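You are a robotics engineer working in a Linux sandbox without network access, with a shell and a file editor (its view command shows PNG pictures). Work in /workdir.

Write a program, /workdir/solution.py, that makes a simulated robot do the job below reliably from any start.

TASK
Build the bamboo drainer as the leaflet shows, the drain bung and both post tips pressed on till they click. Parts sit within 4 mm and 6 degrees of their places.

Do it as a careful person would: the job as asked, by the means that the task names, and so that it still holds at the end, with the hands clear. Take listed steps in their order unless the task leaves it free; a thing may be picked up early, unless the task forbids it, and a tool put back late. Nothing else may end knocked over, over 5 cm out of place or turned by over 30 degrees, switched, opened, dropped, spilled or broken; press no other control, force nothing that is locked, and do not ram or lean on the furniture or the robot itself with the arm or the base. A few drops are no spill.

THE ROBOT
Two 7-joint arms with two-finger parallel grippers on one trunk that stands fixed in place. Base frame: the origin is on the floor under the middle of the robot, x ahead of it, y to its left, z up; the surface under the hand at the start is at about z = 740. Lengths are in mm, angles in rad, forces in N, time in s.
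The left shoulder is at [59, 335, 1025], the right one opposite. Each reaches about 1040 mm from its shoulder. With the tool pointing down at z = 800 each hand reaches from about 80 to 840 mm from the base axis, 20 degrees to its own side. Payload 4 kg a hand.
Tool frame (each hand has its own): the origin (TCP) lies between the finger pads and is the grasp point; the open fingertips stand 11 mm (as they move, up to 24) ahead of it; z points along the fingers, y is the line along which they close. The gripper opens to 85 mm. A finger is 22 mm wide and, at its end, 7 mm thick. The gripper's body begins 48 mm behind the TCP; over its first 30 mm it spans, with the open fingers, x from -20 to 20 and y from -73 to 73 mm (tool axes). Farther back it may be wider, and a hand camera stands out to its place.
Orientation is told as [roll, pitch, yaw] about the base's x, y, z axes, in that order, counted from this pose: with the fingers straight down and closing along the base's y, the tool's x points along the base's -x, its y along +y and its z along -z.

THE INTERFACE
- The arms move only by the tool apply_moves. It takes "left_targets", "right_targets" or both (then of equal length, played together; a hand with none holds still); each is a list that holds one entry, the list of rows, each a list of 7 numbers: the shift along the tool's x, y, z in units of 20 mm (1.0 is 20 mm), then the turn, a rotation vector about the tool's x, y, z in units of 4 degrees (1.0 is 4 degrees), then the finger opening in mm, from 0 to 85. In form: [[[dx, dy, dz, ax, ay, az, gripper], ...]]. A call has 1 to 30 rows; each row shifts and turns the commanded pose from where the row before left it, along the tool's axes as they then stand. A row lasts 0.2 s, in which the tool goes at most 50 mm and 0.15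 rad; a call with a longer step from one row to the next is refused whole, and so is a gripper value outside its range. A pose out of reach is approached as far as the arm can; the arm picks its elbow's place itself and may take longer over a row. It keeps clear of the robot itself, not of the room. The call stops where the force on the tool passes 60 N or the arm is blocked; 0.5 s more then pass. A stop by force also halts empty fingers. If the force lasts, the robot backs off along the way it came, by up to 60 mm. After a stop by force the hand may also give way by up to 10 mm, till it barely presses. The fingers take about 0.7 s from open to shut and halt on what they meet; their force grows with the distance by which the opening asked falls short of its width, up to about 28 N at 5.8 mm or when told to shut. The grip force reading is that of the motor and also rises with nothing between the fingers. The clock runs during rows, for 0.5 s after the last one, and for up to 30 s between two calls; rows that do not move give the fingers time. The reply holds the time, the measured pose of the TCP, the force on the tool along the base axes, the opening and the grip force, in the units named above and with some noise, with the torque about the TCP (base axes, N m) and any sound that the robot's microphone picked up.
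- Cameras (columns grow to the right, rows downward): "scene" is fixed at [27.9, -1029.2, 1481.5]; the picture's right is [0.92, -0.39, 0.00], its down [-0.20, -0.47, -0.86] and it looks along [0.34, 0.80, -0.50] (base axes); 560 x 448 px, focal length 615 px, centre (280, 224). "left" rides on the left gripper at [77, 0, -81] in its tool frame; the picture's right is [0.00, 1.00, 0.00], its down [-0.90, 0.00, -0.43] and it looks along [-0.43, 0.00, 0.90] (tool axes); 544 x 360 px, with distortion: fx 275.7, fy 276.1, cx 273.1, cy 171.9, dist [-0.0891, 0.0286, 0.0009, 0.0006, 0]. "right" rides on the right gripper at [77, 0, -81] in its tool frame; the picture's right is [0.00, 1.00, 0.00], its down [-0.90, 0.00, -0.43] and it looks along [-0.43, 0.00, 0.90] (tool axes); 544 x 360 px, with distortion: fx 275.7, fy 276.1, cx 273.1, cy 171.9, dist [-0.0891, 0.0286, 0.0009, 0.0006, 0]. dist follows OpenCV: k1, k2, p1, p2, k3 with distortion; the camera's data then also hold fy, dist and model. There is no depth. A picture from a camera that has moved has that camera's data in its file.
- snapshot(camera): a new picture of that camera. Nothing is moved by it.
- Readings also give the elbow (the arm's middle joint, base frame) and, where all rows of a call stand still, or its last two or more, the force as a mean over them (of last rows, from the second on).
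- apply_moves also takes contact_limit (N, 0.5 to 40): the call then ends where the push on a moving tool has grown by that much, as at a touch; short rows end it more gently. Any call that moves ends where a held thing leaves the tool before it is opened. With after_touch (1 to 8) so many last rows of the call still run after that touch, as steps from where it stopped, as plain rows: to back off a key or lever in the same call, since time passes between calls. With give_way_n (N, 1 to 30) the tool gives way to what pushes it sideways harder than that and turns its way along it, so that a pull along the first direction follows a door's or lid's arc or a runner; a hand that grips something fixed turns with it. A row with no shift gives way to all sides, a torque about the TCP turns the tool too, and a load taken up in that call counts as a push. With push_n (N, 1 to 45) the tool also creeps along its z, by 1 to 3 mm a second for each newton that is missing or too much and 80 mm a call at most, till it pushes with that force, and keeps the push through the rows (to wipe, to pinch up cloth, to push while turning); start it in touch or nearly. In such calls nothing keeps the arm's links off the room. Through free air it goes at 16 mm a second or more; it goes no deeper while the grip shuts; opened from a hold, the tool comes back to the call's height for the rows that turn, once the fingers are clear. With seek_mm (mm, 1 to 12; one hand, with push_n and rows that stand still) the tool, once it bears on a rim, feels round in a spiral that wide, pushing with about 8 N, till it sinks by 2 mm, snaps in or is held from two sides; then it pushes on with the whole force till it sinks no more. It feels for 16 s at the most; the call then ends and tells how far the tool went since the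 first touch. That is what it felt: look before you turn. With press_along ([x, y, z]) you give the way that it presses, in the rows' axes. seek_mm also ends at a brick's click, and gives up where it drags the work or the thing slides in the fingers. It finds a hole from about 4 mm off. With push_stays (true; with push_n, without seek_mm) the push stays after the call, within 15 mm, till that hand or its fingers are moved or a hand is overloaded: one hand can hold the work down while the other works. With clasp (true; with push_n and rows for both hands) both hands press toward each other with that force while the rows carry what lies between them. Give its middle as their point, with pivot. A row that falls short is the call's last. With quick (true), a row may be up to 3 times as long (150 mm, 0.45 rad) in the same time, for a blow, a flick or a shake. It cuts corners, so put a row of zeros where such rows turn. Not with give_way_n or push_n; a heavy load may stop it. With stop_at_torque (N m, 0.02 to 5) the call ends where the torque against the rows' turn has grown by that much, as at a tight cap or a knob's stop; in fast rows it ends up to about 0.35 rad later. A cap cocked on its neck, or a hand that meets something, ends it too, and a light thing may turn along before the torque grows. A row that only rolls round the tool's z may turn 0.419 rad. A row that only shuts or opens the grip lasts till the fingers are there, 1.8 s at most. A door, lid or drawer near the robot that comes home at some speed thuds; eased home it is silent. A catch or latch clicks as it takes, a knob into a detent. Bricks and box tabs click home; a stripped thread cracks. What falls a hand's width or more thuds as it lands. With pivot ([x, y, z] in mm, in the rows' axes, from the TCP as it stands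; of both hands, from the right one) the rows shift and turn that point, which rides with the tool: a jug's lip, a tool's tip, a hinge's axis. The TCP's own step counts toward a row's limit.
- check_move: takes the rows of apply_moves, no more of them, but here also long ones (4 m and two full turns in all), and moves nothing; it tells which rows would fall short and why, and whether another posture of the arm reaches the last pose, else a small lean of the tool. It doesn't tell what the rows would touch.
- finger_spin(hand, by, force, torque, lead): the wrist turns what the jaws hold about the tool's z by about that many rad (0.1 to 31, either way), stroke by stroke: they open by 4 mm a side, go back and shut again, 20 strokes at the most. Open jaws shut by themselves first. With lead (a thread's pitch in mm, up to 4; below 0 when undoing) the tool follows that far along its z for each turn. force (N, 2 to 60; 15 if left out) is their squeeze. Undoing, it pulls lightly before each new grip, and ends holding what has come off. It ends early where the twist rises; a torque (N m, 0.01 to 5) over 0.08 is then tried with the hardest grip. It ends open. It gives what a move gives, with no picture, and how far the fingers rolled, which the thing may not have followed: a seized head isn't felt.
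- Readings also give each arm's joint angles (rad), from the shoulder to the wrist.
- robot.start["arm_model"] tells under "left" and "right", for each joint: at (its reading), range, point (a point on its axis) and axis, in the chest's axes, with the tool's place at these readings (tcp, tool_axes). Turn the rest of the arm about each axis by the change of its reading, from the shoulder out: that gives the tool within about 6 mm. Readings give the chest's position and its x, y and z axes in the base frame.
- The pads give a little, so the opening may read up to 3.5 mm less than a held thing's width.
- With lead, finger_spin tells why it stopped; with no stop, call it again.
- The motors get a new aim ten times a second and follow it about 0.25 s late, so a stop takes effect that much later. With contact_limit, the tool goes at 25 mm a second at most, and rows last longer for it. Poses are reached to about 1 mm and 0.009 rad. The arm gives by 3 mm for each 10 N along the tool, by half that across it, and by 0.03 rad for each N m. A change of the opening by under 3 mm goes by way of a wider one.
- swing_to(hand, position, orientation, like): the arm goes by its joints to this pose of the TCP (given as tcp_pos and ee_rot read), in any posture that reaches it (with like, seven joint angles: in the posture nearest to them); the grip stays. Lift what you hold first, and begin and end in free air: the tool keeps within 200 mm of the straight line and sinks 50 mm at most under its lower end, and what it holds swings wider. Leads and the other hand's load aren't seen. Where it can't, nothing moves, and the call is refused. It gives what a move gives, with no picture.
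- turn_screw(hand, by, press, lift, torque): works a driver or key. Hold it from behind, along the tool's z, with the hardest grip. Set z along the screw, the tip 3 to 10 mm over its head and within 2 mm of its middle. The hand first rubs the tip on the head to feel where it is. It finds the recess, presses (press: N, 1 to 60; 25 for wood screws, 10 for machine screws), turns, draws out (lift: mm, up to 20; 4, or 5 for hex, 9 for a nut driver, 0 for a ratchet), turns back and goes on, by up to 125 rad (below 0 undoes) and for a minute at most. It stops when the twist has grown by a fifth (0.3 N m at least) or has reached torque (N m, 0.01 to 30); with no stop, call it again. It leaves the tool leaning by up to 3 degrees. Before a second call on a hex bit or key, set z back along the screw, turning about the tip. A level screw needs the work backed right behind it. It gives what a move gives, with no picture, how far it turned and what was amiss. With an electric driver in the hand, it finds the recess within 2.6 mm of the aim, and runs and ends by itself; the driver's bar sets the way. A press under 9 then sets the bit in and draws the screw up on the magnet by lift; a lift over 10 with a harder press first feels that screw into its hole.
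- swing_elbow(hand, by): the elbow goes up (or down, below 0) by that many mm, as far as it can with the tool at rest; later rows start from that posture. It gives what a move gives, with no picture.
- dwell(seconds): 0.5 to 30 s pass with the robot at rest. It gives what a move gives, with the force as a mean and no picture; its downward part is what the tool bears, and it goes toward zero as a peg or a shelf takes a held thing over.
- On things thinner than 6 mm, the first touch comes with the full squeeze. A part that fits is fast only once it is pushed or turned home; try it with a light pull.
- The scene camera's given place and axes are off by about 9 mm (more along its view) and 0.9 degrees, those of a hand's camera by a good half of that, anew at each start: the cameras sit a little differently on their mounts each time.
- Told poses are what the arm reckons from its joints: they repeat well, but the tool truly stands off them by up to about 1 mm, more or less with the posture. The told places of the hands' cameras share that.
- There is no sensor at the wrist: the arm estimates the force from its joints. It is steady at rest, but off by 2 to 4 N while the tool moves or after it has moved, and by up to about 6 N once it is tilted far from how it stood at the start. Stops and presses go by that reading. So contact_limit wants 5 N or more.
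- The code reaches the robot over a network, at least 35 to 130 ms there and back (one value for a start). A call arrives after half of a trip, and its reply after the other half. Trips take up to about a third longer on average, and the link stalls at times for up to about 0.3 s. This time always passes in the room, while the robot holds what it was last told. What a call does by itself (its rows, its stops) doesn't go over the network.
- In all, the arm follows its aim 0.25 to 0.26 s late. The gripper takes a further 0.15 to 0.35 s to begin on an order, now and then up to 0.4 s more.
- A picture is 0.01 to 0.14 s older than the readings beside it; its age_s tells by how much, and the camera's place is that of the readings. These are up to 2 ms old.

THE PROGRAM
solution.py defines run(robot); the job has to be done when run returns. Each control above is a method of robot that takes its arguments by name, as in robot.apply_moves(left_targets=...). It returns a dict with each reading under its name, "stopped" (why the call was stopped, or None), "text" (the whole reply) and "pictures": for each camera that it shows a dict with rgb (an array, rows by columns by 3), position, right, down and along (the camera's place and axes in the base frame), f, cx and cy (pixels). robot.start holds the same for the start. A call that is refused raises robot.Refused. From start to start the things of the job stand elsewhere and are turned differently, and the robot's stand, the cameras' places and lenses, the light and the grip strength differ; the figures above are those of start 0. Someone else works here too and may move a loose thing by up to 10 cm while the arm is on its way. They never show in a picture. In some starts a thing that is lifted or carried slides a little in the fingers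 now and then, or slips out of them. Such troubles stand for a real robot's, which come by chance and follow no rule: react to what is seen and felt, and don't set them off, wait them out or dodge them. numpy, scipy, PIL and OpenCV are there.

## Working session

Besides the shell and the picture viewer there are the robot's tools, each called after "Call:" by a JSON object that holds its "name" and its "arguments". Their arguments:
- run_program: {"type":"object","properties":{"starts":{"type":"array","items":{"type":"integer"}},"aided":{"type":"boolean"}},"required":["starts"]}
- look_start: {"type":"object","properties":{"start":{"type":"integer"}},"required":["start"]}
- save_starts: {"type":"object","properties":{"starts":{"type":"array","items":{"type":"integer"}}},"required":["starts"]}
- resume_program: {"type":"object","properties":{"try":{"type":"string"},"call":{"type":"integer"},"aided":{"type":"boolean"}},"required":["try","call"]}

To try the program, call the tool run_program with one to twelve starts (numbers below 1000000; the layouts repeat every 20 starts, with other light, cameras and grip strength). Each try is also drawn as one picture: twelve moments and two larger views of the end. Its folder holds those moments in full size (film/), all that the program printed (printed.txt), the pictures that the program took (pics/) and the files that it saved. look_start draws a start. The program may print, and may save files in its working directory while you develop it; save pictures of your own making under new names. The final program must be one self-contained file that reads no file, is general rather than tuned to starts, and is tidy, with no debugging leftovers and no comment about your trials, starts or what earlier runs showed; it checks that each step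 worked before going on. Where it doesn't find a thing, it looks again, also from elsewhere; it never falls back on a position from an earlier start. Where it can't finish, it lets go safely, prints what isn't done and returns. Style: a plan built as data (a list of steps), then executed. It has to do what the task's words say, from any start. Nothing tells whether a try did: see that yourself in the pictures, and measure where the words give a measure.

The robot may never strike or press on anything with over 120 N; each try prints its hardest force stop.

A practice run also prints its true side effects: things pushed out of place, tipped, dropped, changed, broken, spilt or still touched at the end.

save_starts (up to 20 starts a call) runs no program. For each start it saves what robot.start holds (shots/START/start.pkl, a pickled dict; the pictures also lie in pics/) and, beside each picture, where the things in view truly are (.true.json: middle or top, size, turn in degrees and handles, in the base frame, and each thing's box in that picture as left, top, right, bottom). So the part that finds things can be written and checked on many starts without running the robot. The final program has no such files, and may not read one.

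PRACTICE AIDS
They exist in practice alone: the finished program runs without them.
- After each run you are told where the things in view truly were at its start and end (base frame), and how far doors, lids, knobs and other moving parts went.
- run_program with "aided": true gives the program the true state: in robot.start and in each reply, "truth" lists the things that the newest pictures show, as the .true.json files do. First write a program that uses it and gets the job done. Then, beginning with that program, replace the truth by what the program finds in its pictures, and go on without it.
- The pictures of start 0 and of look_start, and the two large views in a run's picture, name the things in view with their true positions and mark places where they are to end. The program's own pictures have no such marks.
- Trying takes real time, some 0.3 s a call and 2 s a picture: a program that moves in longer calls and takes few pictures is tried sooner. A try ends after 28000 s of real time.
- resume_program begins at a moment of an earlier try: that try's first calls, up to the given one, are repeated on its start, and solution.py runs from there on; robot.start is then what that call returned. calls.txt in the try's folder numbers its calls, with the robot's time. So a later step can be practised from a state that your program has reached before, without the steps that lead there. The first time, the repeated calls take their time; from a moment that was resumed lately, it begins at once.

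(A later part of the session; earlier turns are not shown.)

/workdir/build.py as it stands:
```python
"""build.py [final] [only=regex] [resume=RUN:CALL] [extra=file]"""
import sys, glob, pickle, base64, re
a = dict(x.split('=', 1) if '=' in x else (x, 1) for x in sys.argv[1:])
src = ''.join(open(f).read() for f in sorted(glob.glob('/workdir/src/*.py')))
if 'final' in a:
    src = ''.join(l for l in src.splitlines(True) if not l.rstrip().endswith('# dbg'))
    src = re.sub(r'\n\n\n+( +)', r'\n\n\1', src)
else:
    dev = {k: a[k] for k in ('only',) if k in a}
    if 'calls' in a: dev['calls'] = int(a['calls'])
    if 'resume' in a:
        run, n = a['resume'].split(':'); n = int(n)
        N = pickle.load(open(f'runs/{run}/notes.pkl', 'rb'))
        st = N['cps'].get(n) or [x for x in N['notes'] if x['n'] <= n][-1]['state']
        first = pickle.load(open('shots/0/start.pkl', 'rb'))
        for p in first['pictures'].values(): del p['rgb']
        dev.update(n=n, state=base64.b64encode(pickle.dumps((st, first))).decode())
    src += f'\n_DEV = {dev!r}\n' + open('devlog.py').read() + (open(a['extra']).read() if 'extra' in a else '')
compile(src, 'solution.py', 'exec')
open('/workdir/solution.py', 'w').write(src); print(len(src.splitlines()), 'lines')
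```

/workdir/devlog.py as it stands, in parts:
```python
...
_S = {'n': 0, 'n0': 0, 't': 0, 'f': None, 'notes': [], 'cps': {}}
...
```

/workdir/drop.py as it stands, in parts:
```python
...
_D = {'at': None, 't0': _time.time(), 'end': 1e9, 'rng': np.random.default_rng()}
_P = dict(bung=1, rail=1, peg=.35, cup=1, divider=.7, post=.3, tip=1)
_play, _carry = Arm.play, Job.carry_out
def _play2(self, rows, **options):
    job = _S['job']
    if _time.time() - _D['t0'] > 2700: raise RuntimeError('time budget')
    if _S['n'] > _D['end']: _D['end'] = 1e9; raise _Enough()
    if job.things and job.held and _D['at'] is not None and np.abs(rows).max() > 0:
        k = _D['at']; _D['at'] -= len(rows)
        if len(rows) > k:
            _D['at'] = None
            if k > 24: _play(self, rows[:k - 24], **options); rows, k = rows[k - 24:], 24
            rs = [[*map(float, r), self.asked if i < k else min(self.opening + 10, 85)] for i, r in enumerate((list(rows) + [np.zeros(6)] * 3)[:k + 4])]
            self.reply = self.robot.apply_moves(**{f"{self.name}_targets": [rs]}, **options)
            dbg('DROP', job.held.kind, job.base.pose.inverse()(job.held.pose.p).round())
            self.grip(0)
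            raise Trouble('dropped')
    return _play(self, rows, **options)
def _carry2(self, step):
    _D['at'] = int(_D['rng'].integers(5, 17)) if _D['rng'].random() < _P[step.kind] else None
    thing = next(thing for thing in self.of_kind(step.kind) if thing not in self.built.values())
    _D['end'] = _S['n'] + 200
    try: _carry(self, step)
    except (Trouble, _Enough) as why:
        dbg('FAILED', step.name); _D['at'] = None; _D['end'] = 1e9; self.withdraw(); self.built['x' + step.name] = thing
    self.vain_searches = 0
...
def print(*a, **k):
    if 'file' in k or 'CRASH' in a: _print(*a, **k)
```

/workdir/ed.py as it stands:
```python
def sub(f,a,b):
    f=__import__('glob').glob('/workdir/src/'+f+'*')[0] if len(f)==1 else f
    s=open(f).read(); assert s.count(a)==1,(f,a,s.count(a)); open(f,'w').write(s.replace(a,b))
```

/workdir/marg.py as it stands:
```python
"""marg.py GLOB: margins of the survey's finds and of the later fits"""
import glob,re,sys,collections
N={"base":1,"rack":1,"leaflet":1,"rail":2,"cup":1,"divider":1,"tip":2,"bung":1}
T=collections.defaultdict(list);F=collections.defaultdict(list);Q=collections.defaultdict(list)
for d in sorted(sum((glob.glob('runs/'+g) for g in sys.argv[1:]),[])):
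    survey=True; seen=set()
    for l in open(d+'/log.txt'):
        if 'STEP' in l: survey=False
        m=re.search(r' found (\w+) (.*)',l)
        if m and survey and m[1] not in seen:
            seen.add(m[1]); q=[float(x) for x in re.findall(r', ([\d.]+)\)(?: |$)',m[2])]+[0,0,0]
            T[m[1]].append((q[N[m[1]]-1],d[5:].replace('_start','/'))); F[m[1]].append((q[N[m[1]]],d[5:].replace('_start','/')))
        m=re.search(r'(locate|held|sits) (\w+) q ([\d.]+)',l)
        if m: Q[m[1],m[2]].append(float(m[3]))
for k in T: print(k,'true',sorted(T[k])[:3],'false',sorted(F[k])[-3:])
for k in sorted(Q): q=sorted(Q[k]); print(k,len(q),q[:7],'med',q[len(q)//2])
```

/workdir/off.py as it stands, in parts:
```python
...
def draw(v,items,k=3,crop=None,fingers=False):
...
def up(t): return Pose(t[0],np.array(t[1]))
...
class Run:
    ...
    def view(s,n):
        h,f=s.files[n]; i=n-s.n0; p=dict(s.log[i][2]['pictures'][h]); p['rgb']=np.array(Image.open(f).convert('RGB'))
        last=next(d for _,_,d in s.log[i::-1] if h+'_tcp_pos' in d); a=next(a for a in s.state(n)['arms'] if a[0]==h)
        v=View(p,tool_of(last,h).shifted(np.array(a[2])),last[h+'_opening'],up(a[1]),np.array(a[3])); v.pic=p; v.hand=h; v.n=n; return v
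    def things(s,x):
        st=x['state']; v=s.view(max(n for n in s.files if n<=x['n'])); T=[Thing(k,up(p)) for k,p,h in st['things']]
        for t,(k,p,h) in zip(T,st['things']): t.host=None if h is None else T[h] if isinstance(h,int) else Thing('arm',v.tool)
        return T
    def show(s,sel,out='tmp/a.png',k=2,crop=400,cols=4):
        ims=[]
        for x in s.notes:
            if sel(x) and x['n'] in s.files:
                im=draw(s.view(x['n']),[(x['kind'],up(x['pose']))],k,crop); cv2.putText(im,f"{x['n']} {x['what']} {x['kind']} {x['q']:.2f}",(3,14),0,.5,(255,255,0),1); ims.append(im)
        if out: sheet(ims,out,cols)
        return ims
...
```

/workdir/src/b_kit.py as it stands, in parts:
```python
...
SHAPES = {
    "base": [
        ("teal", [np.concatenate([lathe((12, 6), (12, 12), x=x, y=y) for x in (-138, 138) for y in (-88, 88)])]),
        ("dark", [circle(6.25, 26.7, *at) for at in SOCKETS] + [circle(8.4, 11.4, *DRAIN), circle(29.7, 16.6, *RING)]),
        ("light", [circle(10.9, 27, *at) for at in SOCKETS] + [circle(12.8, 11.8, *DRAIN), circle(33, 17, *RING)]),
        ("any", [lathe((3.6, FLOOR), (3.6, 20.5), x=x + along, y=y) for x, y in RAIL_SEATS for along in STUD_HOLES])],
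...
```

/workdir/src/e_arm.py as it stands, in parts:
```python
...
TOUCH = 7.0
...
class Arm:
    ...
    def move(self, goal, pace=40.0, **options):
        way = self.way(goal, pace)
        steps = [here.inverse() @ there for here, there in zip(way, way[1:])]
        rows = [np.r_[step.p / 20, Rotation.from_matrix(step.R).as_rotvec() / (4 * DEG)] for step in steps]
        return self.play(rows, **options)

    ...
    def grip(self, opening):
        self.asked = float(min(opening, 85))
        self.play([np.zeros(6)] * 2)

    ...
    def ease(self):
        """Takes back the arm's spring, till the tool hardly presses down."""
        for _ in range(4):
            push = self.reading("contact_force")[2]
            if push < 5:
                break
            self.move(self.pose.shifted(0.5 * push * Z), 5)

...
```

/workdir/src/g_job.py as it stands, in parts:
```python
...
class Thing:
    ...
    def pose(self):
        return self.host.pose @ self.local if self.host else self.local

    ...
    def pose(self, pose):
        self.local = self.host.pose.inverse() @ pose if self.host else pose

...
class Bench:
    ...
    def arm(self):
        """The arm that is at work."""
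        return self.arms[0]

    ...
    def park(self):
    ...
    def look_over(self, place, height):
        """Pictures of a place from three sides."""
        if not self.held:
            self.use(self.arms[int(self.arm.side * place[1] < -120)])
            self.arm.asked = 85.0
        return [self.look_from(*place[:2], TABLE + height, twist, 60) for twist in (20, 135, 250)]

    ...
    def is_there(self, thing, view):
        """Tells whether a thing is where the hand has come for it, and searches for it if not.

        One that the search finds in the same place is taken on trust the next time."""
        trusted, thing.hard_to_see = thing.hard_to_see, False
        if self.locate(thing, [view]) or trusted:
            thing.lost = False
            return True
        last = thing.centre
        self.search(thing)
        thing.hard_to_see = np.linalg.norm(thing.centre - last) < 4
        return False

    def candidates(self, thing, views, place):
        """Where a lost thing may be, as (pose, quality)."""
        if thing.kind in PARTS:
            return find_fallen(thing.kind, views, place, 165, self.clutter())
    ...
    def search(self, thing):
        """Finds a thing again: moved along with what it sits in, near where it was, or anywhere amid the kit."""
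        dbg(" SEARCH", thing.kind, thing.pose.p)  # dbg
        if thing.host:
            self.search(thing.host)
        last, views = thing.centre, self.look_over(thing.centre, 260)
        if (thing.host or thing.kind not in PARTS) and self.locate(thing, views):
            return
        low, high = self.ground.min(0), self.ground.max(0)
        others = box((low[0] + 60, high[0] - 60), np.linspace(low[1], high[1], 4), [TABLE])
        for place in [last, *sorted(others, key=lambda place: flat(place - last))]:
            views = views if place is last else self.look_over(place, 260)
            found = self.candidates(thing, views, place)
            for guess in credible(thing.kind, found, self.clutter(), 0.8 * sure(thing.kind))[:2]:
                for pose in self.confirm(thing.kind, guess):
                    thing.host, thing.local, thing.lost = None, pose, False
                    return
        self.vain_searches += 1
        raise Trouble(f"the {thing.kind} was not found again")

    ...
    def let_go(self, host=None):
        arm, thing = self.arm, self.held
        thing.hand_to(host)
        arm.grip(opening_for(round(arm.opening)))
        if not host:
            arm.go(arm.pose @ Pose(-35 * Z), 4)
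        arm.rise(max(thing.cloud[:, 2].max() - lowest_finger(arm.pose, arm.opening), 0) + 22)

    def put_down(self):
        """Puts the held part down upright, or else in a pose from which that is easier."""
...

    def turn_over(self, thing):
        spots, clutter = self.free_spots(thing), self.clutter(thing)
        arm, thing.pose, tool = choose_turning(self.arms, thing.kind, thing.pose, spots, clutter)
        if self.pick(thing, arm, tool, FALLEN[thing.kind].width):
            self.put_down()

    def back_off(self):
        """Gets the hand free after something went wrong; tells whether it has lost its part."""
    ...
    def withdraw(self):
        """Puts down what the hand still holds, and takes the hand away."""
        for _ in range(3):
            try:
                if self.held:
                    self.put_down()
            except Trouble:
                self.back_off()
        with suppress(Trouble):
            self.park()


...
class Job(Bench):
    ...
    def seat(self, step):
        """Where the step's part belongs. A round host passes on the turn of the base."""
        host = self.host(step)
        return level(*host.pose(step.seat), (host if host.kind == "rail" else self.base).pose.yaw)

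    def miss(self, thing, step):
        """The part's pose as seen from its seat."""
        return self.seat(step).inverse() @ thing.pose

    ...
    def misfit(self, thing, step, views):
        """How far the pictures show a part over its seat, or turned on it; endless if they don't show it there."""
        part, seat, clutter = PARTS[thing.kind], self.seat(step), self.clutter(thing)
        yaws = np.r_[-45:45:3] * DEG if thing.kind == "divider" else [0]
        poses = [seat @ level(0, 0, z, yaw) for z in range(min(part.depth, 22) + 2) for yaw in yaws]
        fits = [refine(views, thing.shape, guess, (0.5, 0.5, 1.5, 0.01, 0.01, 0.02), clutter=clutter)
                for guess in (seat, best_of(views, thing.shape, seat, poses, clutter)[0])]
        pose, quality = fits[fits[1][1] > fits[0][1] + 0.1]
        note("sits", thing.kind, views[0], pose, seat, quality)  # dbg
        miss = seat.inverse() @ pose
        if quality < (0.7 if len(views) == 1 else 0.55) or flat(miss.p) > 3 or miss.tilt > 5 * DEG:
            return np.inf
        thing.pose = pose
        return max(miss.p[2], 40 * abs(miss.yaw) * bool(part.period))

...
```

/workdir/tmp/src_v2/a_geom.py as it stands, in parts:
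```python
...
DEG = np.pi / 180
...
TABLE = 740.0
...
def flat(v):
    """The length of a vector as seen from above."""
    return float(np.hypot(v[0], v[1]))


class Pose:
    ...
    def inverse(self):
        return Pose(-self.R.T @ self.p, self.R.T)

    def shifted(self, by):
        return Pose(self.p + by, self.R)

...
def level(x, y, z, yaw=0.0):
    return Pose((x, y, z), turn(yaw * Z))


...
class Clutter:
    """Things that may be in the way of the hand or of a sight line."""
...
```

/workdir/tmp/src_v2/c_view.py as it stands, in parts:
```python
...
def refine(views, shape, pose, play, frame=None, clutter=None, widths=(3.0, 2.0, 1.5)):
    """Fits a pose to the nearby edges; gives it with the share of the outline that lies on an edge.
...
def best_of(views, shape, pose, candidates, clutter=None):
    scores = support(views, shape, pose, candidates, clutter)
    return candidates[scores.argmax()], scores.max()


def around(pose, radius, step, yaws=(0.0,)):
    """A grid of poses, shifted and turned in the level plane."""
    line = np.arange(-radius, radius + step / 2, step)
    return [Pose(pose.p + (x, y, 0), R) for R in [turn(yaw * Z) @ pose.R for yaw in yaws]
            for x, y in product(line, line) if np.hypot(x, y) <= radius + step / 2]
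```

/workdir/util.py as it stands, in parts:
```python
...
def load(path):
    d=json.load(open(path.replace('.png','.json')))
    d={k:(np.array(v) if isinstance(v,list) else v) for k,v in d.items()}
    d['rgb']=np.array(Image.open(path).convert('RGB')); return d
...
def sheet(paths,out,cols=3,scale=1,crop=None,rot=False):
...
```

Call:
{"name": "run_program", "arguments": {"starts": [17,5,12,18], "aided": true}}

```text
start 17: the program ran to its end; ended at 1343 s after 509 calls; force stops 0; side effects: none; picture: runs/019_start17/film.png
truly, at the start (base frame, mm): drainer base middle [529.0, 7.0, 753.0], turned -92.0 degrees; bamboo rail middle [281.0, 43.0, 751.0], turned 87.0 degrees; bamboo rail middle [378.0, 41.0, 751.0], turned -87.0 degrees; bamboo peg middle [371.0, 263.0, 790.0], turned -92.0 degrees; bamboo peg middle [413.0, 261.0, 790.0], turned -92.0 degrees; bamboo peg middle [455.0, 260.0, 790.0], turned -92.0 degrees; bamboo peg middle [497.0, 258.0, 790.0], turned -92.0 degrees; bamboo peg middle [539.0, 257.0, 790.0], turned -92.0 degrees; bamboo peg middle [370.0, 219.0, 790.0], turned -92.0 degrees; bamboo peg middle [412.0, 217.0, 790.0], turned -92.0 degrees; bamboo peg middle [454.0, 216.0, 790.0], turned -92.0 degrees; bamboo peg middle [495.0, 214.0, 790.0], turned -92.0 degrees; bamboo peg middle [537.0, 213.0, 790.0], turned -92.0 degrees; glass post middle [581.0, 255.0, 807.0], turned -92.0 degrees; glass post middle [579.0, 211.0, 807.0], turned -92.0 degrees; cutlery cup middle [340.0, -255.0, 784.0], turned 49.0 degrees
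truly, at the end (base frame, mm): drainer base middle [521.0, 11.0, 753.0], turned -91.0 degrees; bamboo rail middle [281.0, 43.0, 751.0], turned 87.0 degrees; bamboo rail middle [378.0, 41.0, 751.0], turned -87.0 degrees; bamboo peg middle [497.0, 258.0, 790.0], turned -92.0 degrees; bamboo peg middle [539.0, 257.0, 790.0], turned -92.0 degrees; bamboo peg middle [370.0, 219.0, 790.0], turned -92.0 degrees; bamboo peg middle [454.0, 216.0, 790.0], turned -92.0 degrees; bamboo peg middle [495.0, 214.0, 790.0], turned -92.0 degrees; bamboo peg middle [537.0, 213.0, 790.0], turned -92.0 degrees; glass post middle [452.0, -96.0, 807.0], turned -135.0 degrees; glass post middle [508.0, -97.0, 807.0], turned -135.0 degrees; cutlery cup middle [576.0, -98.0, 789.0], turned -56.0 degrees; cup divider middle [575.0, -97.0, 803.0], turned -91.0 degrees; post tip middle [508.0, -97.0, 868.0], turned 77.0 degrees; post tip middle [453.0, -96.0, 868.0], turned -68.0 degrees; drain bung middle [510.0, -226.0, 753.0], turned -135.0 degrees

start 5: the program ran to its end; ended at 1187 s after 478 calls; force stops 0; side effects: none; picture: runs/019_start5/film.png
truly, at the start (base frame, mm): drainer base middle [553.0, -18.0, 753.0], turned -90.0 degrees; bamboo rail middle [361.0, 84.0, 751.0], turned -78.0 degrees; bamboo rail middle [423.0, -5.0, 751.0], turned -90.0 degrees; bamboo peg middle [365.0, 284.0, 790.0], turned -93.0 degrees; bamboo peg middle [407.0, 282.0, 790.0], turned -93.0 degrees; bamboo peg middle [449.0, 279.0, 790.0], turned -93.0 degrees; bamboo peg middle [491.0, 277.0, 790.0], turned -93.0 degrees; bamboo peg middle [533.0, 274.0, 790.0], turned -93.0 degrees; bamboo peg middle [363.0, 241.0, 790.0], turned -93.0 degrees; bamboo peg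 middle [405.0, 238.0, 790.0], turned -93.0 degrees; bamboo peg middle [447.0, 235.0, 790.0], turned -93.0 degrees; bamboo peg middle [488.0, 233.0, 790.0], turned -93.0 degrees; bamboo peg middle [530.0, 230.0, 790.0], turned -93.0 degrees; glass post middle [575.0, 272.0, 807.0], turned -93.0 degrees; glass post middle [572.0, 228.0, 807.0], turned -93.0 degrees; cutlery cup middle [778.0, -214.0, 784.0], turned 145.0 degrees
truly, at the end (base frame, mm): drainer base middle [553.0, -17.0, 753.0], turned -90.0 degrees; bamboo rail middle [361.0, 84.0, 751.0], turned -78.0 degrees; bamboo rail middle [423.0, -5.0, 751.0], turned -90.0 degrees; bamboo peg middle [365.0, 284.0, 790.0], turned -93.0 degrees; bamboo peg middle [407.0, 282.0, 790.0], turned -93.0 degrees; bamboo peg middle [449.0, 279.0, 790.0], turned -93.0 degrees; bamboo peg middle [491.0, 277.0, 790.0], turned -93.0 degrees; bamboo peg middle [533.0, 274.0, 790.0], turned -93.0 degrees; bamboo peg middle [363.0, 241.0, 790.0], turned -93.0 degrees; bamboo peg middle [405.0, 238.0, 790.0], turned -93.0 degrees; bamboo peg middle [446.0, 235.0, 790.0], turned -93.0 degrees; bamboo peg middle [488.0, 233.0, 790.0], turned -93.0 degrees; bamboo peg middle [530.0, 230.0, 790.0], turned -93.0 degrees; glass post middle [484.0, -125.0, 807.0], turned -135.0 degrees; glass post middle [540.0, -126.0, 807.0], turned -120.0 degrees; cutlery cup middle [608.0, -125.0, 789.0], turned 136.0 degrees

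start 12: the program ran to its end; ended at 1620 s after 607 calls; force stops 0; side effects: dr tip0 is still touched; picture: runs/019_start12/film.png
truly, at the start (base frame, mm): drainer base middle [454.0, 9.0, 753.0], turned -89.0 degrees; bamboo rail middle [243.0, -65.0, 751.0], turned 97.0 degrees; bamboo rail middle [296.0, 52.0, 751.0], turned -90.0 degrees; bamboo peg middle [250.0, 249.0, 790.0], turned -91.0 degrees; bamboo peg middle [292.0, 248.0, 790.0], turned -91.0 degrees; bamboo peg middle [334.0, 247.0, 790.0], turned -91.0 degrees; bamboo peg middle [376.0, 247.0, 790.0], turned -91.0 degrees; bamboo peg middle [418.0, 246.0, 790.0], turned -91.0 degrees; bamboo peg middle [249.0, 205.0, 790.0], turned -91.0 degrees; bamboo peg middle [291.0, 204.0, 790.0], turned -91.0 degrees; bamboo peg middle [333.0, 203.0, 790.0], turned -91.0 degrees; bamboo peg middle [375.0, 203.0, 790.0], turned -91.0 degrees; bamboo peg middle [417.0, 202.0, 790.0], turned -91.0 degrees; glass post middle [460.0, 245.0, 807.0], turned -91.0 degrees; glass post middle [459.0, 201.0, 807.0], turned -91.0 degrees; cutlery cup middle [484.0, -213.0, 784.0], turned 137.0 degrees
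truly, at the end (base frame, mm): drainer base middle [455.0, 9.0, 753.0], turned -88.0 degrees; bamboo rail middle [243.0, -65.0, 751.0], turned 97.0 degrees; bamboo rail middle [296.0, 52.0, 751.0], turned -90.0 degrees; bamboo peg middle [250.0, 249.0, 790.0], turned -91.0 degrees; bamboo peg middle [289.0, 251.0, 790.0], turned -100.0 degrees; bamboo peg middle [334.0, 247.0, 790.0], turned -91.0 degrees; bamboo peg middle [376.0, 247.0, 790.0], turned -91.0 degrees; bamboo peg middle [418.0, 246.0, 790.0], turned -91.0 degrees; bamboo peg middle [249.0, 205.0, 790.0], turned -91.0 degrees; bamboo peg middle [291.0, 204.0, 790.0], turned -91.0 degrees; bamboo peg middle [333.0, 203.0, 790.0], turned -91.0 degrees; bamboo peg middle [373.0, 201.0, 790.0], turned -92.0 degrees; bamboo peg middle [414.0, 205.0, 790.0], turned -90.0 degrees; glass post middle [374.0, 562.0, 997.0], turned -79.0 degrees; glass post middle [405.0, -127.0, 758.0], turned -154.0 degrees; cutlery cup middle [514.0, -97.0, 789.0], turned 154.0 degrees

start 18: the program ran to its end; ended at 1778 s after 626 calls; force stops 0; side effects: none; picture: runs/019_start18/film.png
truly, at the start (base frame, mm): drainer base middle [528.0, 0.0, 753.0], turned -95.0 degrees; bamboo rail middle [309.0, 47.0, 751.0], turned -101.0 degrees; bamboo rail middle [379.0, 23.0, 751.0], turned -93.0 degrees; bamboo peg middle [363.0, 246.0, 790.0], turned -78.0 degrees; bamboo peg middle [404.0, 255.0, 790.0], turned -78.0 degrees; bamboo peg middle [445.0, 264.0, 790.0], turned -78.0 degrees; bamboo peg middle [486.0, 273.0, 790.0], turned -78.0 degrees; bamboo peg middle [527.0, 282.0, 790.0], turned -78.0 degrees; bamboo peg middle [372.0, 203.0, 790.0], turned -78.0 degrees; bamboo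 peg middle [413.0, 212.0, 790.0], turned -78.0 degrees; bamboo peg middle [454.0, 221.0, 790.0], turned -78.0 degrees; bamboo peg middle [495.0, 230.0, 790.0], turned -78.0 degrees; bamboo peg middle [536.0, 239.0, 790.0], turned -78.0 degrees; glass post middle [568.0, 291.0, 807.0], turned -78.0 degrees; glass post middle [577.0, 248.0, 807.0], turned -78.0 degrees; cutlery cup middle [723.0, -214.0, 784.0], turned -157.0 degrees
truly, at the end (base frame, mm): drainer base middle [528.0, -1.0, 753.0], turned -95.0 degrees; bamboo rail middle [309.0, 47.0, 751.0], turned -101.0 degrees; bamboo rail middle [379.0, 23.0, 751.0], turned -93.0 degrees; bamboo peg middle [363.0, 246.0, 790.0], turned -78.0 degrees; bamboo peg middle [404.0, 255.0, 790.0], turned -78.0 degrees; bamboo peg middle [445.0, 264.0, 790.0], turned -78.0 degrees; bamboo peg middle [486.0, 273.0, 790.0], turned -78.0 degrees; bamboo peg middle [527.0, 282.0, 790.0], turned -78.0 degrees; bamboo peg middle [372.0, 203.0, 790.0], turned -78.0 degrees; bamboo peg middle [413.0, 212.0, 790.0], turned -78.0 degrees; bamboo peg middle [454.0, 221.0, 790.0], turned -78.0 degrees; bamboo peg middle [495.0, 230.0, 790.0], turned -78.0 degrees; bamboo peg middle [536.0, 239.0, 790.0], turned -78.0 degrees; glass post middle [451.0, -102.0, 807.0], turned 4.0 degrees; glass post middle [507.0, -107.0, 807.0], turned -140.0 degrees; cutlery cup middle [647.0, -72.0, 769.0], turned 175.0 degrees
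```

```bash
cd /workdir && python rep2.py '019*' 520
```

```text
019_start5
   cup: 51 D107,56,130 60!cup does not sit in its place 62Scu (90d 0.77) Tr22 put8/90 88Scu (78d 0.79) Tr1 put1/0 117Scu (0d 0.86) >148
   divider: 157 D110,57,120 166!divider does not sit in its place 168Sdi (90d 0.92) Tr17 183Sdi (90d 0.92) Tr17 put-1/90 211Sdi (75d 0.89) Tr1 put1/0 238Sdi (0d 0.82) >268
   tip of post 1: 317 D109,-12,141 326!tip does not sit in its place 328Sti 384!tip was not found again 386Sti 443!tip was not found again FAILED >446
   tip of post 2: 457 D108,-68,144
019_start12
   cup: 51 D109,56,94 >60
   divider: 69 D172,99,121 71Sdi (90d 0.92) Tr16 put0/90 101Sdi (90d 0.96) Tr1 put-1/0 129Sdi (0d 0.74) >159
   post 1: 171 D107,-12,41 180!post does not sit in its place 182Spo (45d 0.58) (90d 0.68) Tl12 218!fingers shut to 0 mm on the post 220Spo (90d 0.58) (77d 0.48) (85d 0.52) (89d 0.6) (84d 0.43) (79d 0.37) (84d 0.49) SWING (90d 0.56) (90d 0.6) (89d 0.72) (89d 0.58) 347!post was not found again 349Spo FAILED >361
   tip of post 2: 391 D108,-68,133 412!tip did not go in 415Spo 415Sba (84d 0.4) (90d 0.58) (90d 0.46) (89d 0.5) (90d 0.46) (88d 0.4) (88d 0.45) (88d 0.34) (82d 0.41) (87d 0.39) (80d 0.4) (80d 0.45) (88d 0.52) (81d 0.37) 564!post was not found again 567Spo 567Sba FAILED Tl0 Tl0 Tl0 Tl0 Tl0 Tl0
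019_start17
   cup: 56 D128,26,129 58Scu (90d 0.76) Tr7 put0/0 84Scu (0d 0.86) >115
   divider: 118Sdi (0d 0.92) 138 D109,56,120 147!divider does not sit in its place 149Sdi (90d 0.77) Tl22 put1/0 176Sdi (0d 0.65) (0d 0.67) 211Scu 211Sba (180d 0.39) (133d 0.32) (179d 0.32) (102d 0.39) (129d 0.33) 303!cup was not found again >315
   tip of post 1: 356Sti (0d 1.0) 376 D165,14,125 378Sti (91d 0.96) Tr17 put1/90 403Sti (90d 0.92) Tr3 put0/15 429Sti (0d 0.92) >458
   tip of post 2: 467 D107,-68,158 476!tip does not sit in its place 478Sti (0d 0.95)
019_start18
   cup: 52 D107,56,129 61!cup does not sit in its place 63Scu (90d 0.49) (91d 0.4) (91d 0.49) (175d 0.35) (178d 0.42) (90d 0.0) (90d 0.51) (179d 0.34) (89d 0.43) (101d 0.0) SWING (94d 0.37) (88d 0.32) (90d 0.44) 201!cup was not found again 203Scu (90d 0.56) (90d 0.58) (178d 0.42) FAILED >246
   post 2: 274 D-145,-17,125 276Spo (79d 0.82) Tl1 put-1/0 303Spo (0d 0.65) (87d 0.51) (85d 0.44) (90d 0.6) (67d 0.46) (66d 0.51) 396!post was not found again 398Spo (0d 0.87) >428
   tip of post 1: 431Sti (0d 1.0) 452 D126,-139,150 454Sti (175d 0.92) Tl11 put1/100 482Sti (92d 0.95) Tl4 put2/15 510Sti (179d 0.97) Tr5 put0/99 539Sti (94d 0.85) Tr3 put-1/15 566Sti (0d 1.0) >597
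   tip of post 2: 609 D108,-69,157
```

```bash
cd /workdir && W=170 ./lg 019_start12 391 416 'travel\|checkp'; W=170 ./lg 019_start12 584 610 'checkp' | head -14; W=170 ./lg 019_start17 176 222 'travel\|checkp';  cat > q.py <<'E'
from off import *
ims=[]
for run,ns in (('019_start5',(322,324,326)),('019_start18',(57,59,61)),('019_start17',(186,211,213)),('019_start12',(176,178,180))):
    r=Run(run)
    for n in ns:
        n=min(r.files,key=lambda m:abs(m-n)); im=r.view(n).pic['rgb'].copy(); cv2.putText(im,f'{run[4:]} {n}',(3,14),0,.5,(255,0,0),1); ims.append(im)
sheet(ims,'tmp/a.png',3)
E
python q.py
```

```text
391 DROP tip [108. -68. 133.]
392 TROUBLE dropped
395 held tip q 0.14 d [0.15 0.38 0.13] [-0.02 0.05 0.11] at [388.8 -100.3 897.8]
399 slid tip q 0.34 d [-0.21 0.45 -0.17] [-0.04 -0. 0.29] at [389.3 -100.3 962.8]
400 locate post q 0.85 d [-3.18 1.66 0.] [-0. 0. -0.93] at [385.7 -99.6 744.6]
403 down [1.27 0.5 13.15] [-1.6 -1.7 2.1]
404 reply: the left tool went since the first touch: [0.4, 1.4, -1.4]
404 pressed [387.9 -99.3 895.93] [-0.4 -2.5 8.5]
405 in [-1. 0.59 12.15] [-0.3 -2.5 3.1]
407 held tip q 0.29 d [-0.79 0.64 -0.54] [-0.01 -0.27 -0.08] at [387.9 -96.5 888.3]
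411 slid tip q 0.49 d [6.3 1.26 0.75] [-0.41 -14.07 -1.] at [384.5 -95.7 952.3]
412 TROUBLE the tip did not go in
415 held tip q 0.53 d [-0.09 0.08 0.05] [-0.12 -0.22 -0.76] at [385.5 -99. 897.4]
415 locate post q 0.44 d [-2.65 5.28 -0.] [-0. 0. -1.02] at [383.1 -94.3 744.6]
415 SEARCH post [385.72 -99.62 744.57]
415 SEARCH base [454.16 9.25 740.]
586 turning tip left 0.08 [316. -93. 940.] [-1. 15. 0.] [327. -177. 767.] [-1. 15. -0.]
590 turning tip left 0.16 [327. -177. 940.] [-1. 15. -0.] [326. -172. 767.] [-1. 15. 30.]
594 travel z 198.43 j [-0.33 0.2 0.38 1.53 -0.08 1.42 2.63] elbow 1437.0
595 turning tip left 0.18 [381. 560. 1080.] [-0. 0. 70.] [314. -96. 767.] [-1. 15. -20.]
597 reply: heard: snap
599 turning tip left 0.25 [315. -96. 931.] [-1. 15. -20.] [313. -87. 767.] [-1. 15. 40.]
603 turning tip left 0.29 [314. -86. 931.] [-1. 15. 40.] [454. -24. 772.] [-1. 15. 70.]
607 travel z 196.33 j [-0.32 0.2 0.39 1.53 -0.08 1.42 2.63] elbow 1437.3
176 SEARCH divider [534.17 100.02 746.36]
183 found divider (([534., 102., 740.]), 0, 0.7) (([406., 131., 770.]), 89, 0.43)
189 fallen divider q 0.65 d [-0. -0. 0.] [0. 0. 0.] at [534.6 102.1 742.6]
189 found divider (([535., 102., 743.]), 0, 0.65)
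195 found divider (([534., 102., 740.]), 0, 0.69) (([405., -5., 767.]), 88, 0.41) (([405., 139., 768.]), 84, 0.38)
201 fallen divider q 0.67 d [0. 0. 0.] [0. 0. 0.] at [534.4 102.1 742.3]
201 found divider (([534., 102., 742.]), 0, 0.67)
201 grasp divider right 5.48 [534.37 102.07 856.37] [0. 0. -30.36]
204 locate divider q 0.86 d [1.06 -0.56 0.] [0. 0. 0.35] at [535.4 101.5 742.3]
207 shut 14.8 26.3 miss [-0.48 0.52 0.03] force [-2. 0.1 1.8]
211 held divider q 0.81 d [0.51 0.05 -1.5] [0.37 -0.28 0.31] at [581.9 -103.1 862.8]
211 locate cup q 0.43 d [-3.2 2.68 0.] [-0. 0. -1.03] at [578.5 -99.8 745.]
211 SEARCH cup [581.73 -102.49 745.05]
211 SEARCH base [528.86 7.24 740.]
217 locate base q 0.62 d [-7.13 4.07 0.] [0. 0. 1.14] at [521.7 11.3 740.]
```

View /workdir/tmp/a.png

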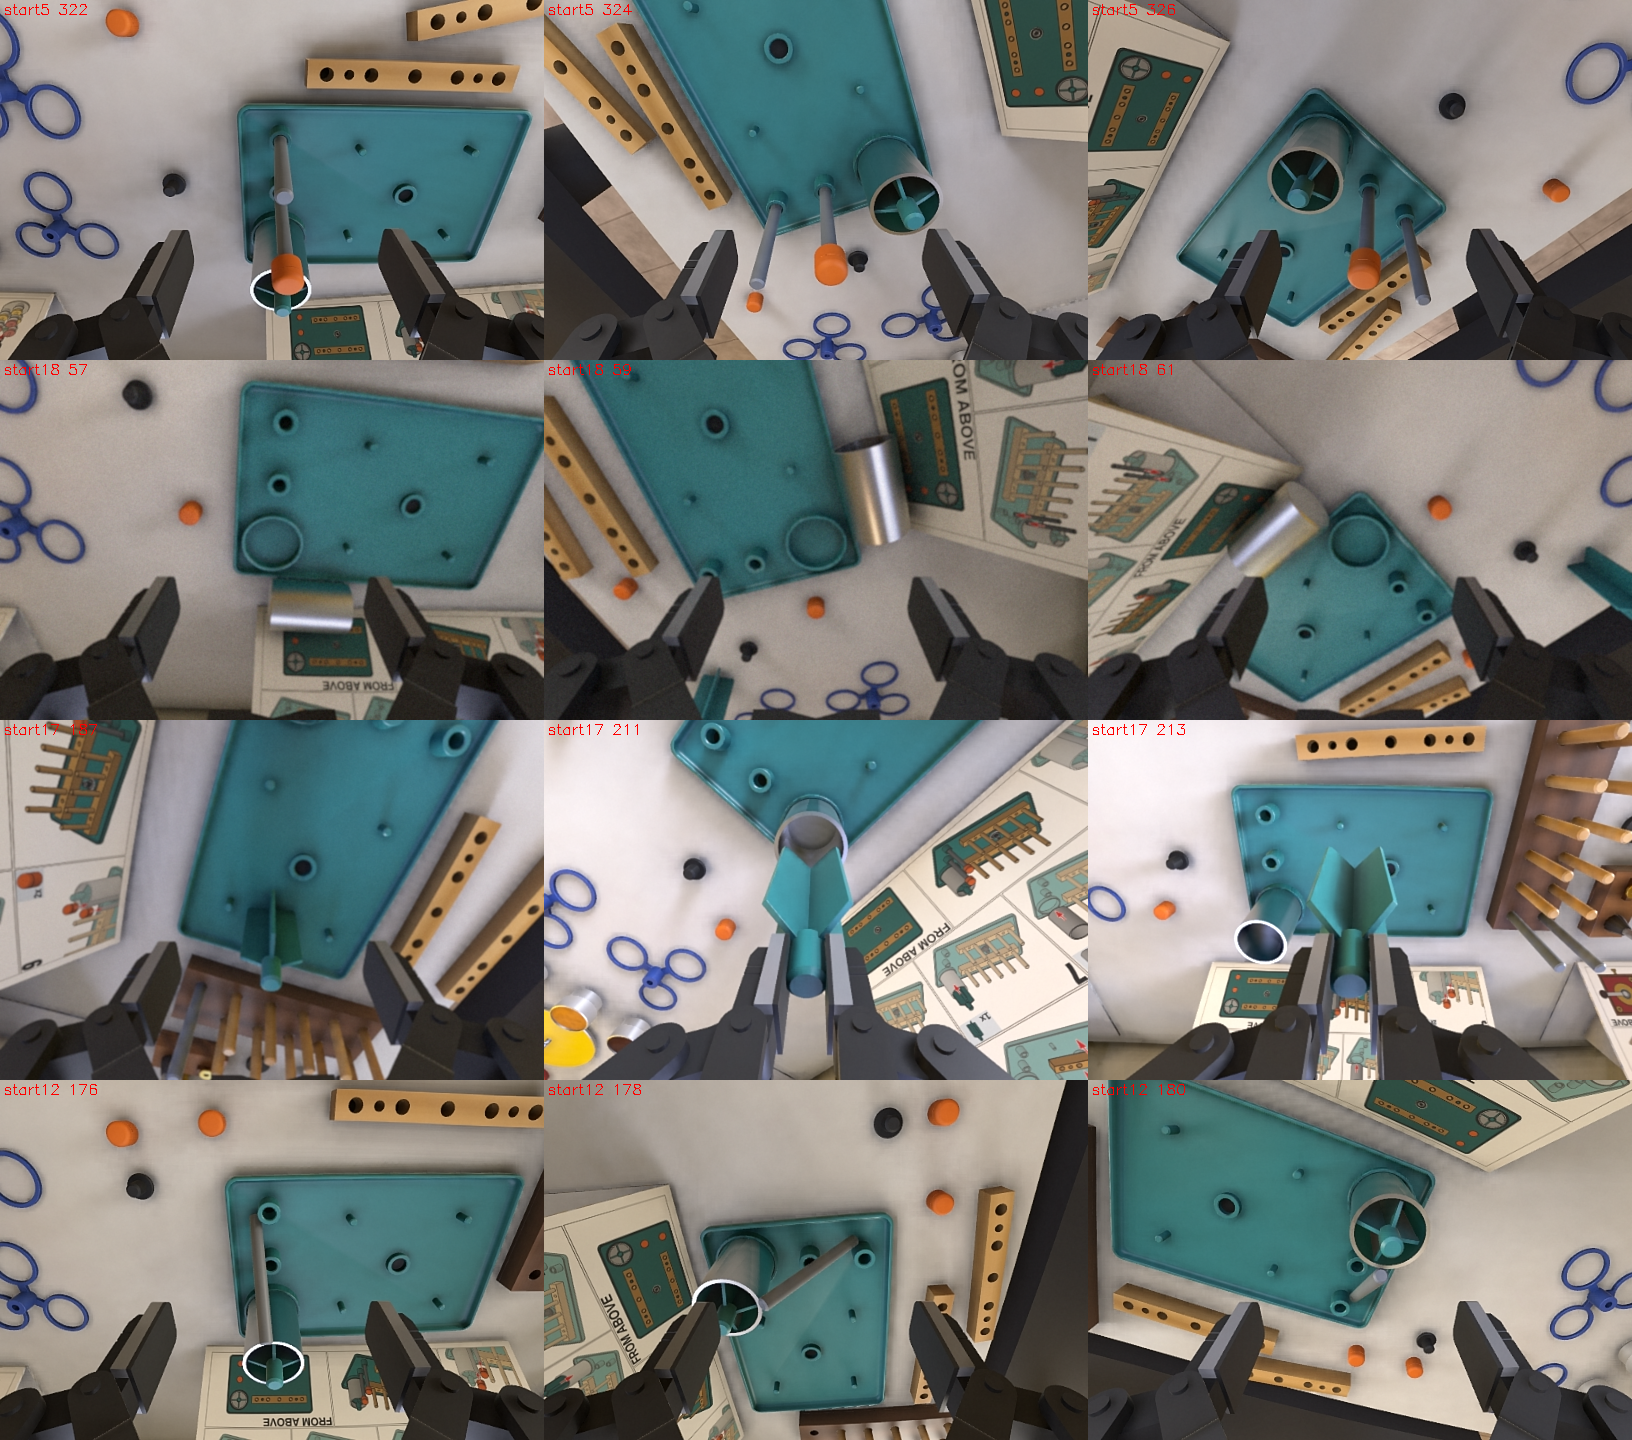

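```bash
cd /workdir && cat > slips.py <<'E'
import pickle,glob,sys,re,numpy as np
for d in sorted(sum((glob.glob('runs/'+g) for g in sys.argv[1:]),[])):
    C=pickle.load(open(d+'/calls.pkl','rb'))
    for i,(n,k,r) in enumerate(C):
        if 'left the tool' in (r.get('stopped') or ''):
            h='left' if 'left_targets' in k else 'right'
            j=max(j for j in range(i) if C[j][2].get(h+'_opening') and (h+'_targets' in C[j][1]) and C[j][1][h+'_targets'][0][-1][6]>0)+1
            p=lambda j:np.array(C[j][2][h+'_tcp_pos'])
            rows=np.array(k[h+'_targets'][0])
            print(d[5:],i,h,'w',C[j][2][h+'_opening'],'calls since grip',i-j,'t',round(r['t']-C[j][2]['t'],1),'moved',(p(i)-p(j)).round(),re.search(r'row \d+',r['stopped'])[0],'of',len(rows),(rows[:,:3].sum(0)*20).round())
E
python slips.py '01[2-9]*'; W=170 ./lg 019_start17 217 232 'travel\|checkp'; W=170 ./lg 019_start5 317 327 'travel\|checkp';  W=170 ./lg 019_start5 457 470 'travel\|checkp'
```

```text
012_start4 53 right w 13.7 calls since grip 4 t 5.7 moved [ 73. 258. 130.] row 1 of 20 [ 0. -0. 95.]
015_start10 51 right w 13.5 calls since grip 3 t 6.0 moved [232. 194. 130.] row 13 of 13 [121. 238. -14.]
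015_start13 90 left w 24.1 calls since grip 4 t 8.6 moved [261.  84.  58.] row 17 of 17 [-1.  2. 83.]
015_start13 374 right w 14.9 calls since grip 5 t 5.6 moved [ 86. 194. 122.] row 1 of 6 [ -0.  -0. -50.]
015_start13 438 right w 14.9 calls since grip 44 t 138.6 moved [-200.   20.  224.] row 13 of 29 [  19. -166.   -1.]
015_start13 485 left w 14.9 calls since grip 7 t 14.2 moved [226. -84.  38.] row 30 of 30 [-0.  0. 59.]
015_start8 92 left w 23.9 calls since grip 2 t 2.2 moved [ 0. -0. 32.] row 1 of 3 [   0.    0. -100.]
016_start10 131 right w 24.1 calls since grip 2 t 2.4 moved [-1.  1. 36.] row 2 of 3 [  -0.    0. -100.]
016_start10 639 right w 58.1 calls since grip 170 t 445.8 moved [  16. -130.   96.] row 8 of 8 [-301.   66.   -1.]
017_start8 233 left w 23.9 calls since grip 3 t 3.6 moved [ 21.  -0. 129.] row 2 of 5 [  12. -189.    1.]
217 locate base q 0.62 d [-7.13 4.07 0.] [0. 0. 1.14] at [521.7 11.3 740.]
223 locate cup q 0.29 d [1.17 6.02 0.] [-0. -0. -1.11] at [577.9 -91.3 745.]
223 found cup (([646., -91., 772.]), 94, 0.33) (([548., -115., 825.]), 129, 0.33)
229 found cup (([518., -66., 830.]), 134, 0.36) (([644., -68., 773.]), 93, 0.33) (([594., -102., 809.]), 115, 0.31)
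317 DROP tip [109. -12. 141.]
318 TROUBLE dropped
320 sits tip q 0.06 d [-0. 0.39 -1.33] [-0.07 -0.01 -0.01] at [540.5 -124.1 856.4]
326 locate base q 0.83 d [0.24 -0.28 0.] [0. 0. -0.32] at [553.3 -16.4 740.]
326 sits tip q 0.29 d [2.4 -1.31 1.29] [0.36 1.05 -0.09] at [542.5 -126. 859.]
326 TROUBLE the tip does not sit in its place
457 DROP tip [108. -68. 144.]
458 TROUBLE dropped
460 sits tip q 0.96 d [0.96 -0.74 6.96] [0.69 -0.27 0.05] at [485.5 -124.8 864.9]
467 locate base q 0.82 d [0.26 0.13 0.] [0. 0. -0.03] at [553.5 -16.2 740.]
467 sits tip q 0.98 d [0.2 -0.45 9.21] [0.45 0.44 0.02] at [485. -124.3 867.2]
```

```bash
cd /workdir
cat > q.py <<'E'
from off import *
ims=[]
for run,n,name in (('019_start5',326,'tip of post 1'),('019_start5',467,'tip of post 2'),('019_start17',476,'tip of post 2')):
    r=Run(run); vs=[r.view(m) for m in [m for m in sorted(r.files) if m<=n][-3:]]
    x=[x for x in r.notes if x['n']==n and x['what']=='sits'][0]; T=r.things(x); seat=up(x['before'])
    cl=Clutter([t.cloud for t in T if t.kind!='tip']); t=time.time()
    poses=[p.shifted(z*Z) for z in range(14) for p in around(seat,4.5,1.5)]
    g,s=best_of(vs,SHAPES['tip'],seat,poses,cl)
    p,q=refine(vs,SHAPES['tip'],g,(1,1,1.5,.05,.05,.02),clutter=cl); m=seat.inverse()@p
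    print(run,n,round(time.time()-t,1),(seat.inverse()@g).p,s,m.p,m.tilt/DEG,q)
    ims+=[draw(v,[('tip',p)],2,200) for v in vs]
sheet(ims,'tmp/a.png',9)
E
python q.py
```

```text
019_start5 326 0.1 [-3.01  2.99  7.  ] 0.7879235214657254 [-3.19  3.98  6.75] 4.346500943666789 0.94566410779953
019_start5 467 0.0 [1.5  0.01 9.  ] 0.9089429799248191 [0.3  0.14 9.18] 1.9429047873748502 0.9720279574394226
019_start17 476 0.1 [ 1.44  4.52 13.  ] 0.01746019904996142 [ 2.25  4.52 13.05] 0.9856105416304755 0.010779277421534061
```

```bash
cd /workdir && cat > q.py <<'E'
from ed import sub
sub('g','''        poses = [seat @ level(0, 0, z, yaw) for z in range(min(part.depth, 22) + 2) for yaw in yaws]
''','''        sway = 4.5 * (thing.kind == "tip")      # a post has play in its socket
        poses = [pose.shifted(z * Z) for pose in around(seat, sway, 1.5, yaws) for z in range(min(part.depth, 22) + 2)]
''')
sub('g','''flat(miss.p) > 3 or miss.tilt > 5 * DEG:''','''flat(miss.p) > 3 + sway or miss.tilt > 5 * DEG:''')
sub('g','''        if thing.host:
            self.search(thing.host)
        last, views = thing.centre, self.look_over(thing.centre, 260)
''','''        last = thing.centre
        if thing.host:
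            self.search(thing.host)
            thing.lost = flat(thing.centre - last) < 3
            if not thing.lost:
                return
        views = self.look_over(last, 260)
''')
sub('g','''        for _ in range(3):
            try:
                if self.held:
                    self.put_down()
            except Trouble:
                self.back_off()
        with suppress(Trouble):
            self.park()
''','''        for action in (self.put_down, self.put_down, self.lower_and_let_go):
            try:
                if self.held:
                    action()
            except Trouble:
                self.back_off()
        with suppress(Trouble):
            self.park()
''')
sub('g','''    def turn_over(self, thing):''','''    def lower_and_let_go(self):
        self.arm.move(self.arm.pose.shifted((TABLE - self.arm.pose.p[2]) * Z), 4, contact_limit=TOUCH)
        self.arm.ease()
        self.let_go()

    def turn_over(self, thing):''')
E
python q.py; W=170 ./lg 019_start5 62 92 'travel\|checkp';  W=170 ./lg 019_start5 168 214 'travel\|checkp'; W=170 ./lg 019_start17 149 177 'travel\|checkp'
```

```text
62 SEARCH cup [608.96 -124.12 869.9]
68 found cup (([682., -138., 769.]), 91, 0.77) (([743., -97., 805.]), 114, 0.3)
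74 fallen cup q 0.77 d [-0. 0. 0.] [0. 0. 0.] at [681.8 -137.3 768.]
74 found cup (([682., -137., 768.]), 90, 0.77)
74 turning cup right 21.78 [695. -95. 775.] [0. 0. -107.] [606. 4. 781.] [-0. 0. -257.]
77 locate cup q 0.78 d [-0.42 -0.03 0.] [-0. 0. -0.03] at [681.4 -137.3 768.]
80 shut 57.2 22.4 miss [0.19 0.05 -0.1] force [-1.4 -1.4 -0.7]
81 turning cup right 16.65 [695. -95. 805.] [0. 0. -108.] [606. 4. 781.] [0. 0. -258.]
85 put down [-1.08 -0.32 8.17] 90.01 [0.1 0.1 -2.]
88 SEARCH cup [595.67 46.69 782.18]
168 SEARCH divider [608.93 -125.77 860.71]
174 found divider (([615., -281., 762.]), 92, 0.88)
180 fallen divider q 0.92 d [0. 0. 0.] [0. 0. 0.] at [615.6 -282.6 758.7]
180 found divider (([616., -283., 759.]), 90, 0.92)
180 turning divider right 16.91 [515. -300. 778.] [0. 7. -170.] [542. -284. 778.] [0. 8. -80.]
183 locate divider q 0.47 d [0.14 0.32 0.] [0. 0. 0.16] at [615.7 -282.3 758.7]
183 SEARCH divider [615.59 -282.62 758.71]
190 found divider (([615., -283., 759.]), 90, 0.94)
196 fallen divider q 0.92 d [0. -0. 0.] [0. 0. 0.] at [615.2 -282.8 758.8]
196 found divider (([615., -283., 759.]), 90, 0.92)
196 turning divider right 16.91 [514. -300. 778.] [0. 8. -170.] [542. -284. 778.] [0. 8. -80.]
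199 locate divider q 0.26 d [0.82 -0.12 0.] [0. -0. 0.16] at [616. -282.9 758.8]
202 shut 14.8 22.5 miss [0.46 0.23 -0.03] force [1.5 -1.3 0.6]
203 turning divider right 16.15 [514. -300. 808.] [-1. 8. -170.] [542. -283. 778.] [-1. 8. -80.]
208 put down [0.53 0.52 -0.84] 90.11 [-0.4 -0.7 1.6]
211 SEARCH divider [525.21 -182.25 758.17]
149 SEARCH divider [581.89 -103.31 860.28]
155 found divider (([426., -114., 767.]), 90, 0.72) (([656., -68., 769.]), 99, 0.31)
161 fallen divider q 0.77 d [-0. 0. 0.] [0. 0. 0.] at [426.3 -113.8 766.9]
161 found divider (([426., -114., 767.]), 90, 0.77)
161 turning divider left 21.81 [464. -9. 782.] [0. 38. 70.] [522. 90. 857.] [-0. -52. 40.]
165 locate divider q 0.91 d [0.47 0.04 0.] [-0. -0. 0.16] at [426.7 -113.8 766.9]
168 shut 15.7 25.8 miss [0.42 -0.61 -0.36] force [1.3 -1.3 0.8]
169 turning divider left 1.81 [464. -9. 813.] [-0. 37. 70.] [522. 90. 857.] [-0. -53. 40.]
173 put down [0.25 -0.27 1.34] 0.19 [-1.6 -0.5 0.5]
176 SEARCH divider [534.17 100.02 746.36]
```

```bash
cd /workdir && python - <<'E'
s=open('drop.py').read()
s=s.replace("            self.grip(0)\n","            self.grip(0)\n            if _D['rng'].random() < _AGAIN: _D['next'] = int(_D['rng'].integers(3, 22)); _D['end'] = _S['n'] + 260\n")
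s=s.replace("_play, _carry =","_AGAIN = 0.5\n_play, _carry =")
s=s.replace("    if job.things and job.held and _D['at']","    if _D.get('next') and not job.held: _D['at'] = _D.pop('next')\n    if job.things and job.held and _D['at']")
s=s.replace("integers(5, 17)","integers(3, 22)").replace("    thing = next(","    _D.pop('next', None)\n    thing = next(")
open('drop.py','w').write(s)
E
python build.py calls=2200 extra=drop.py only='^(cup-side|other) rail'
```

```text
1824 lines
```

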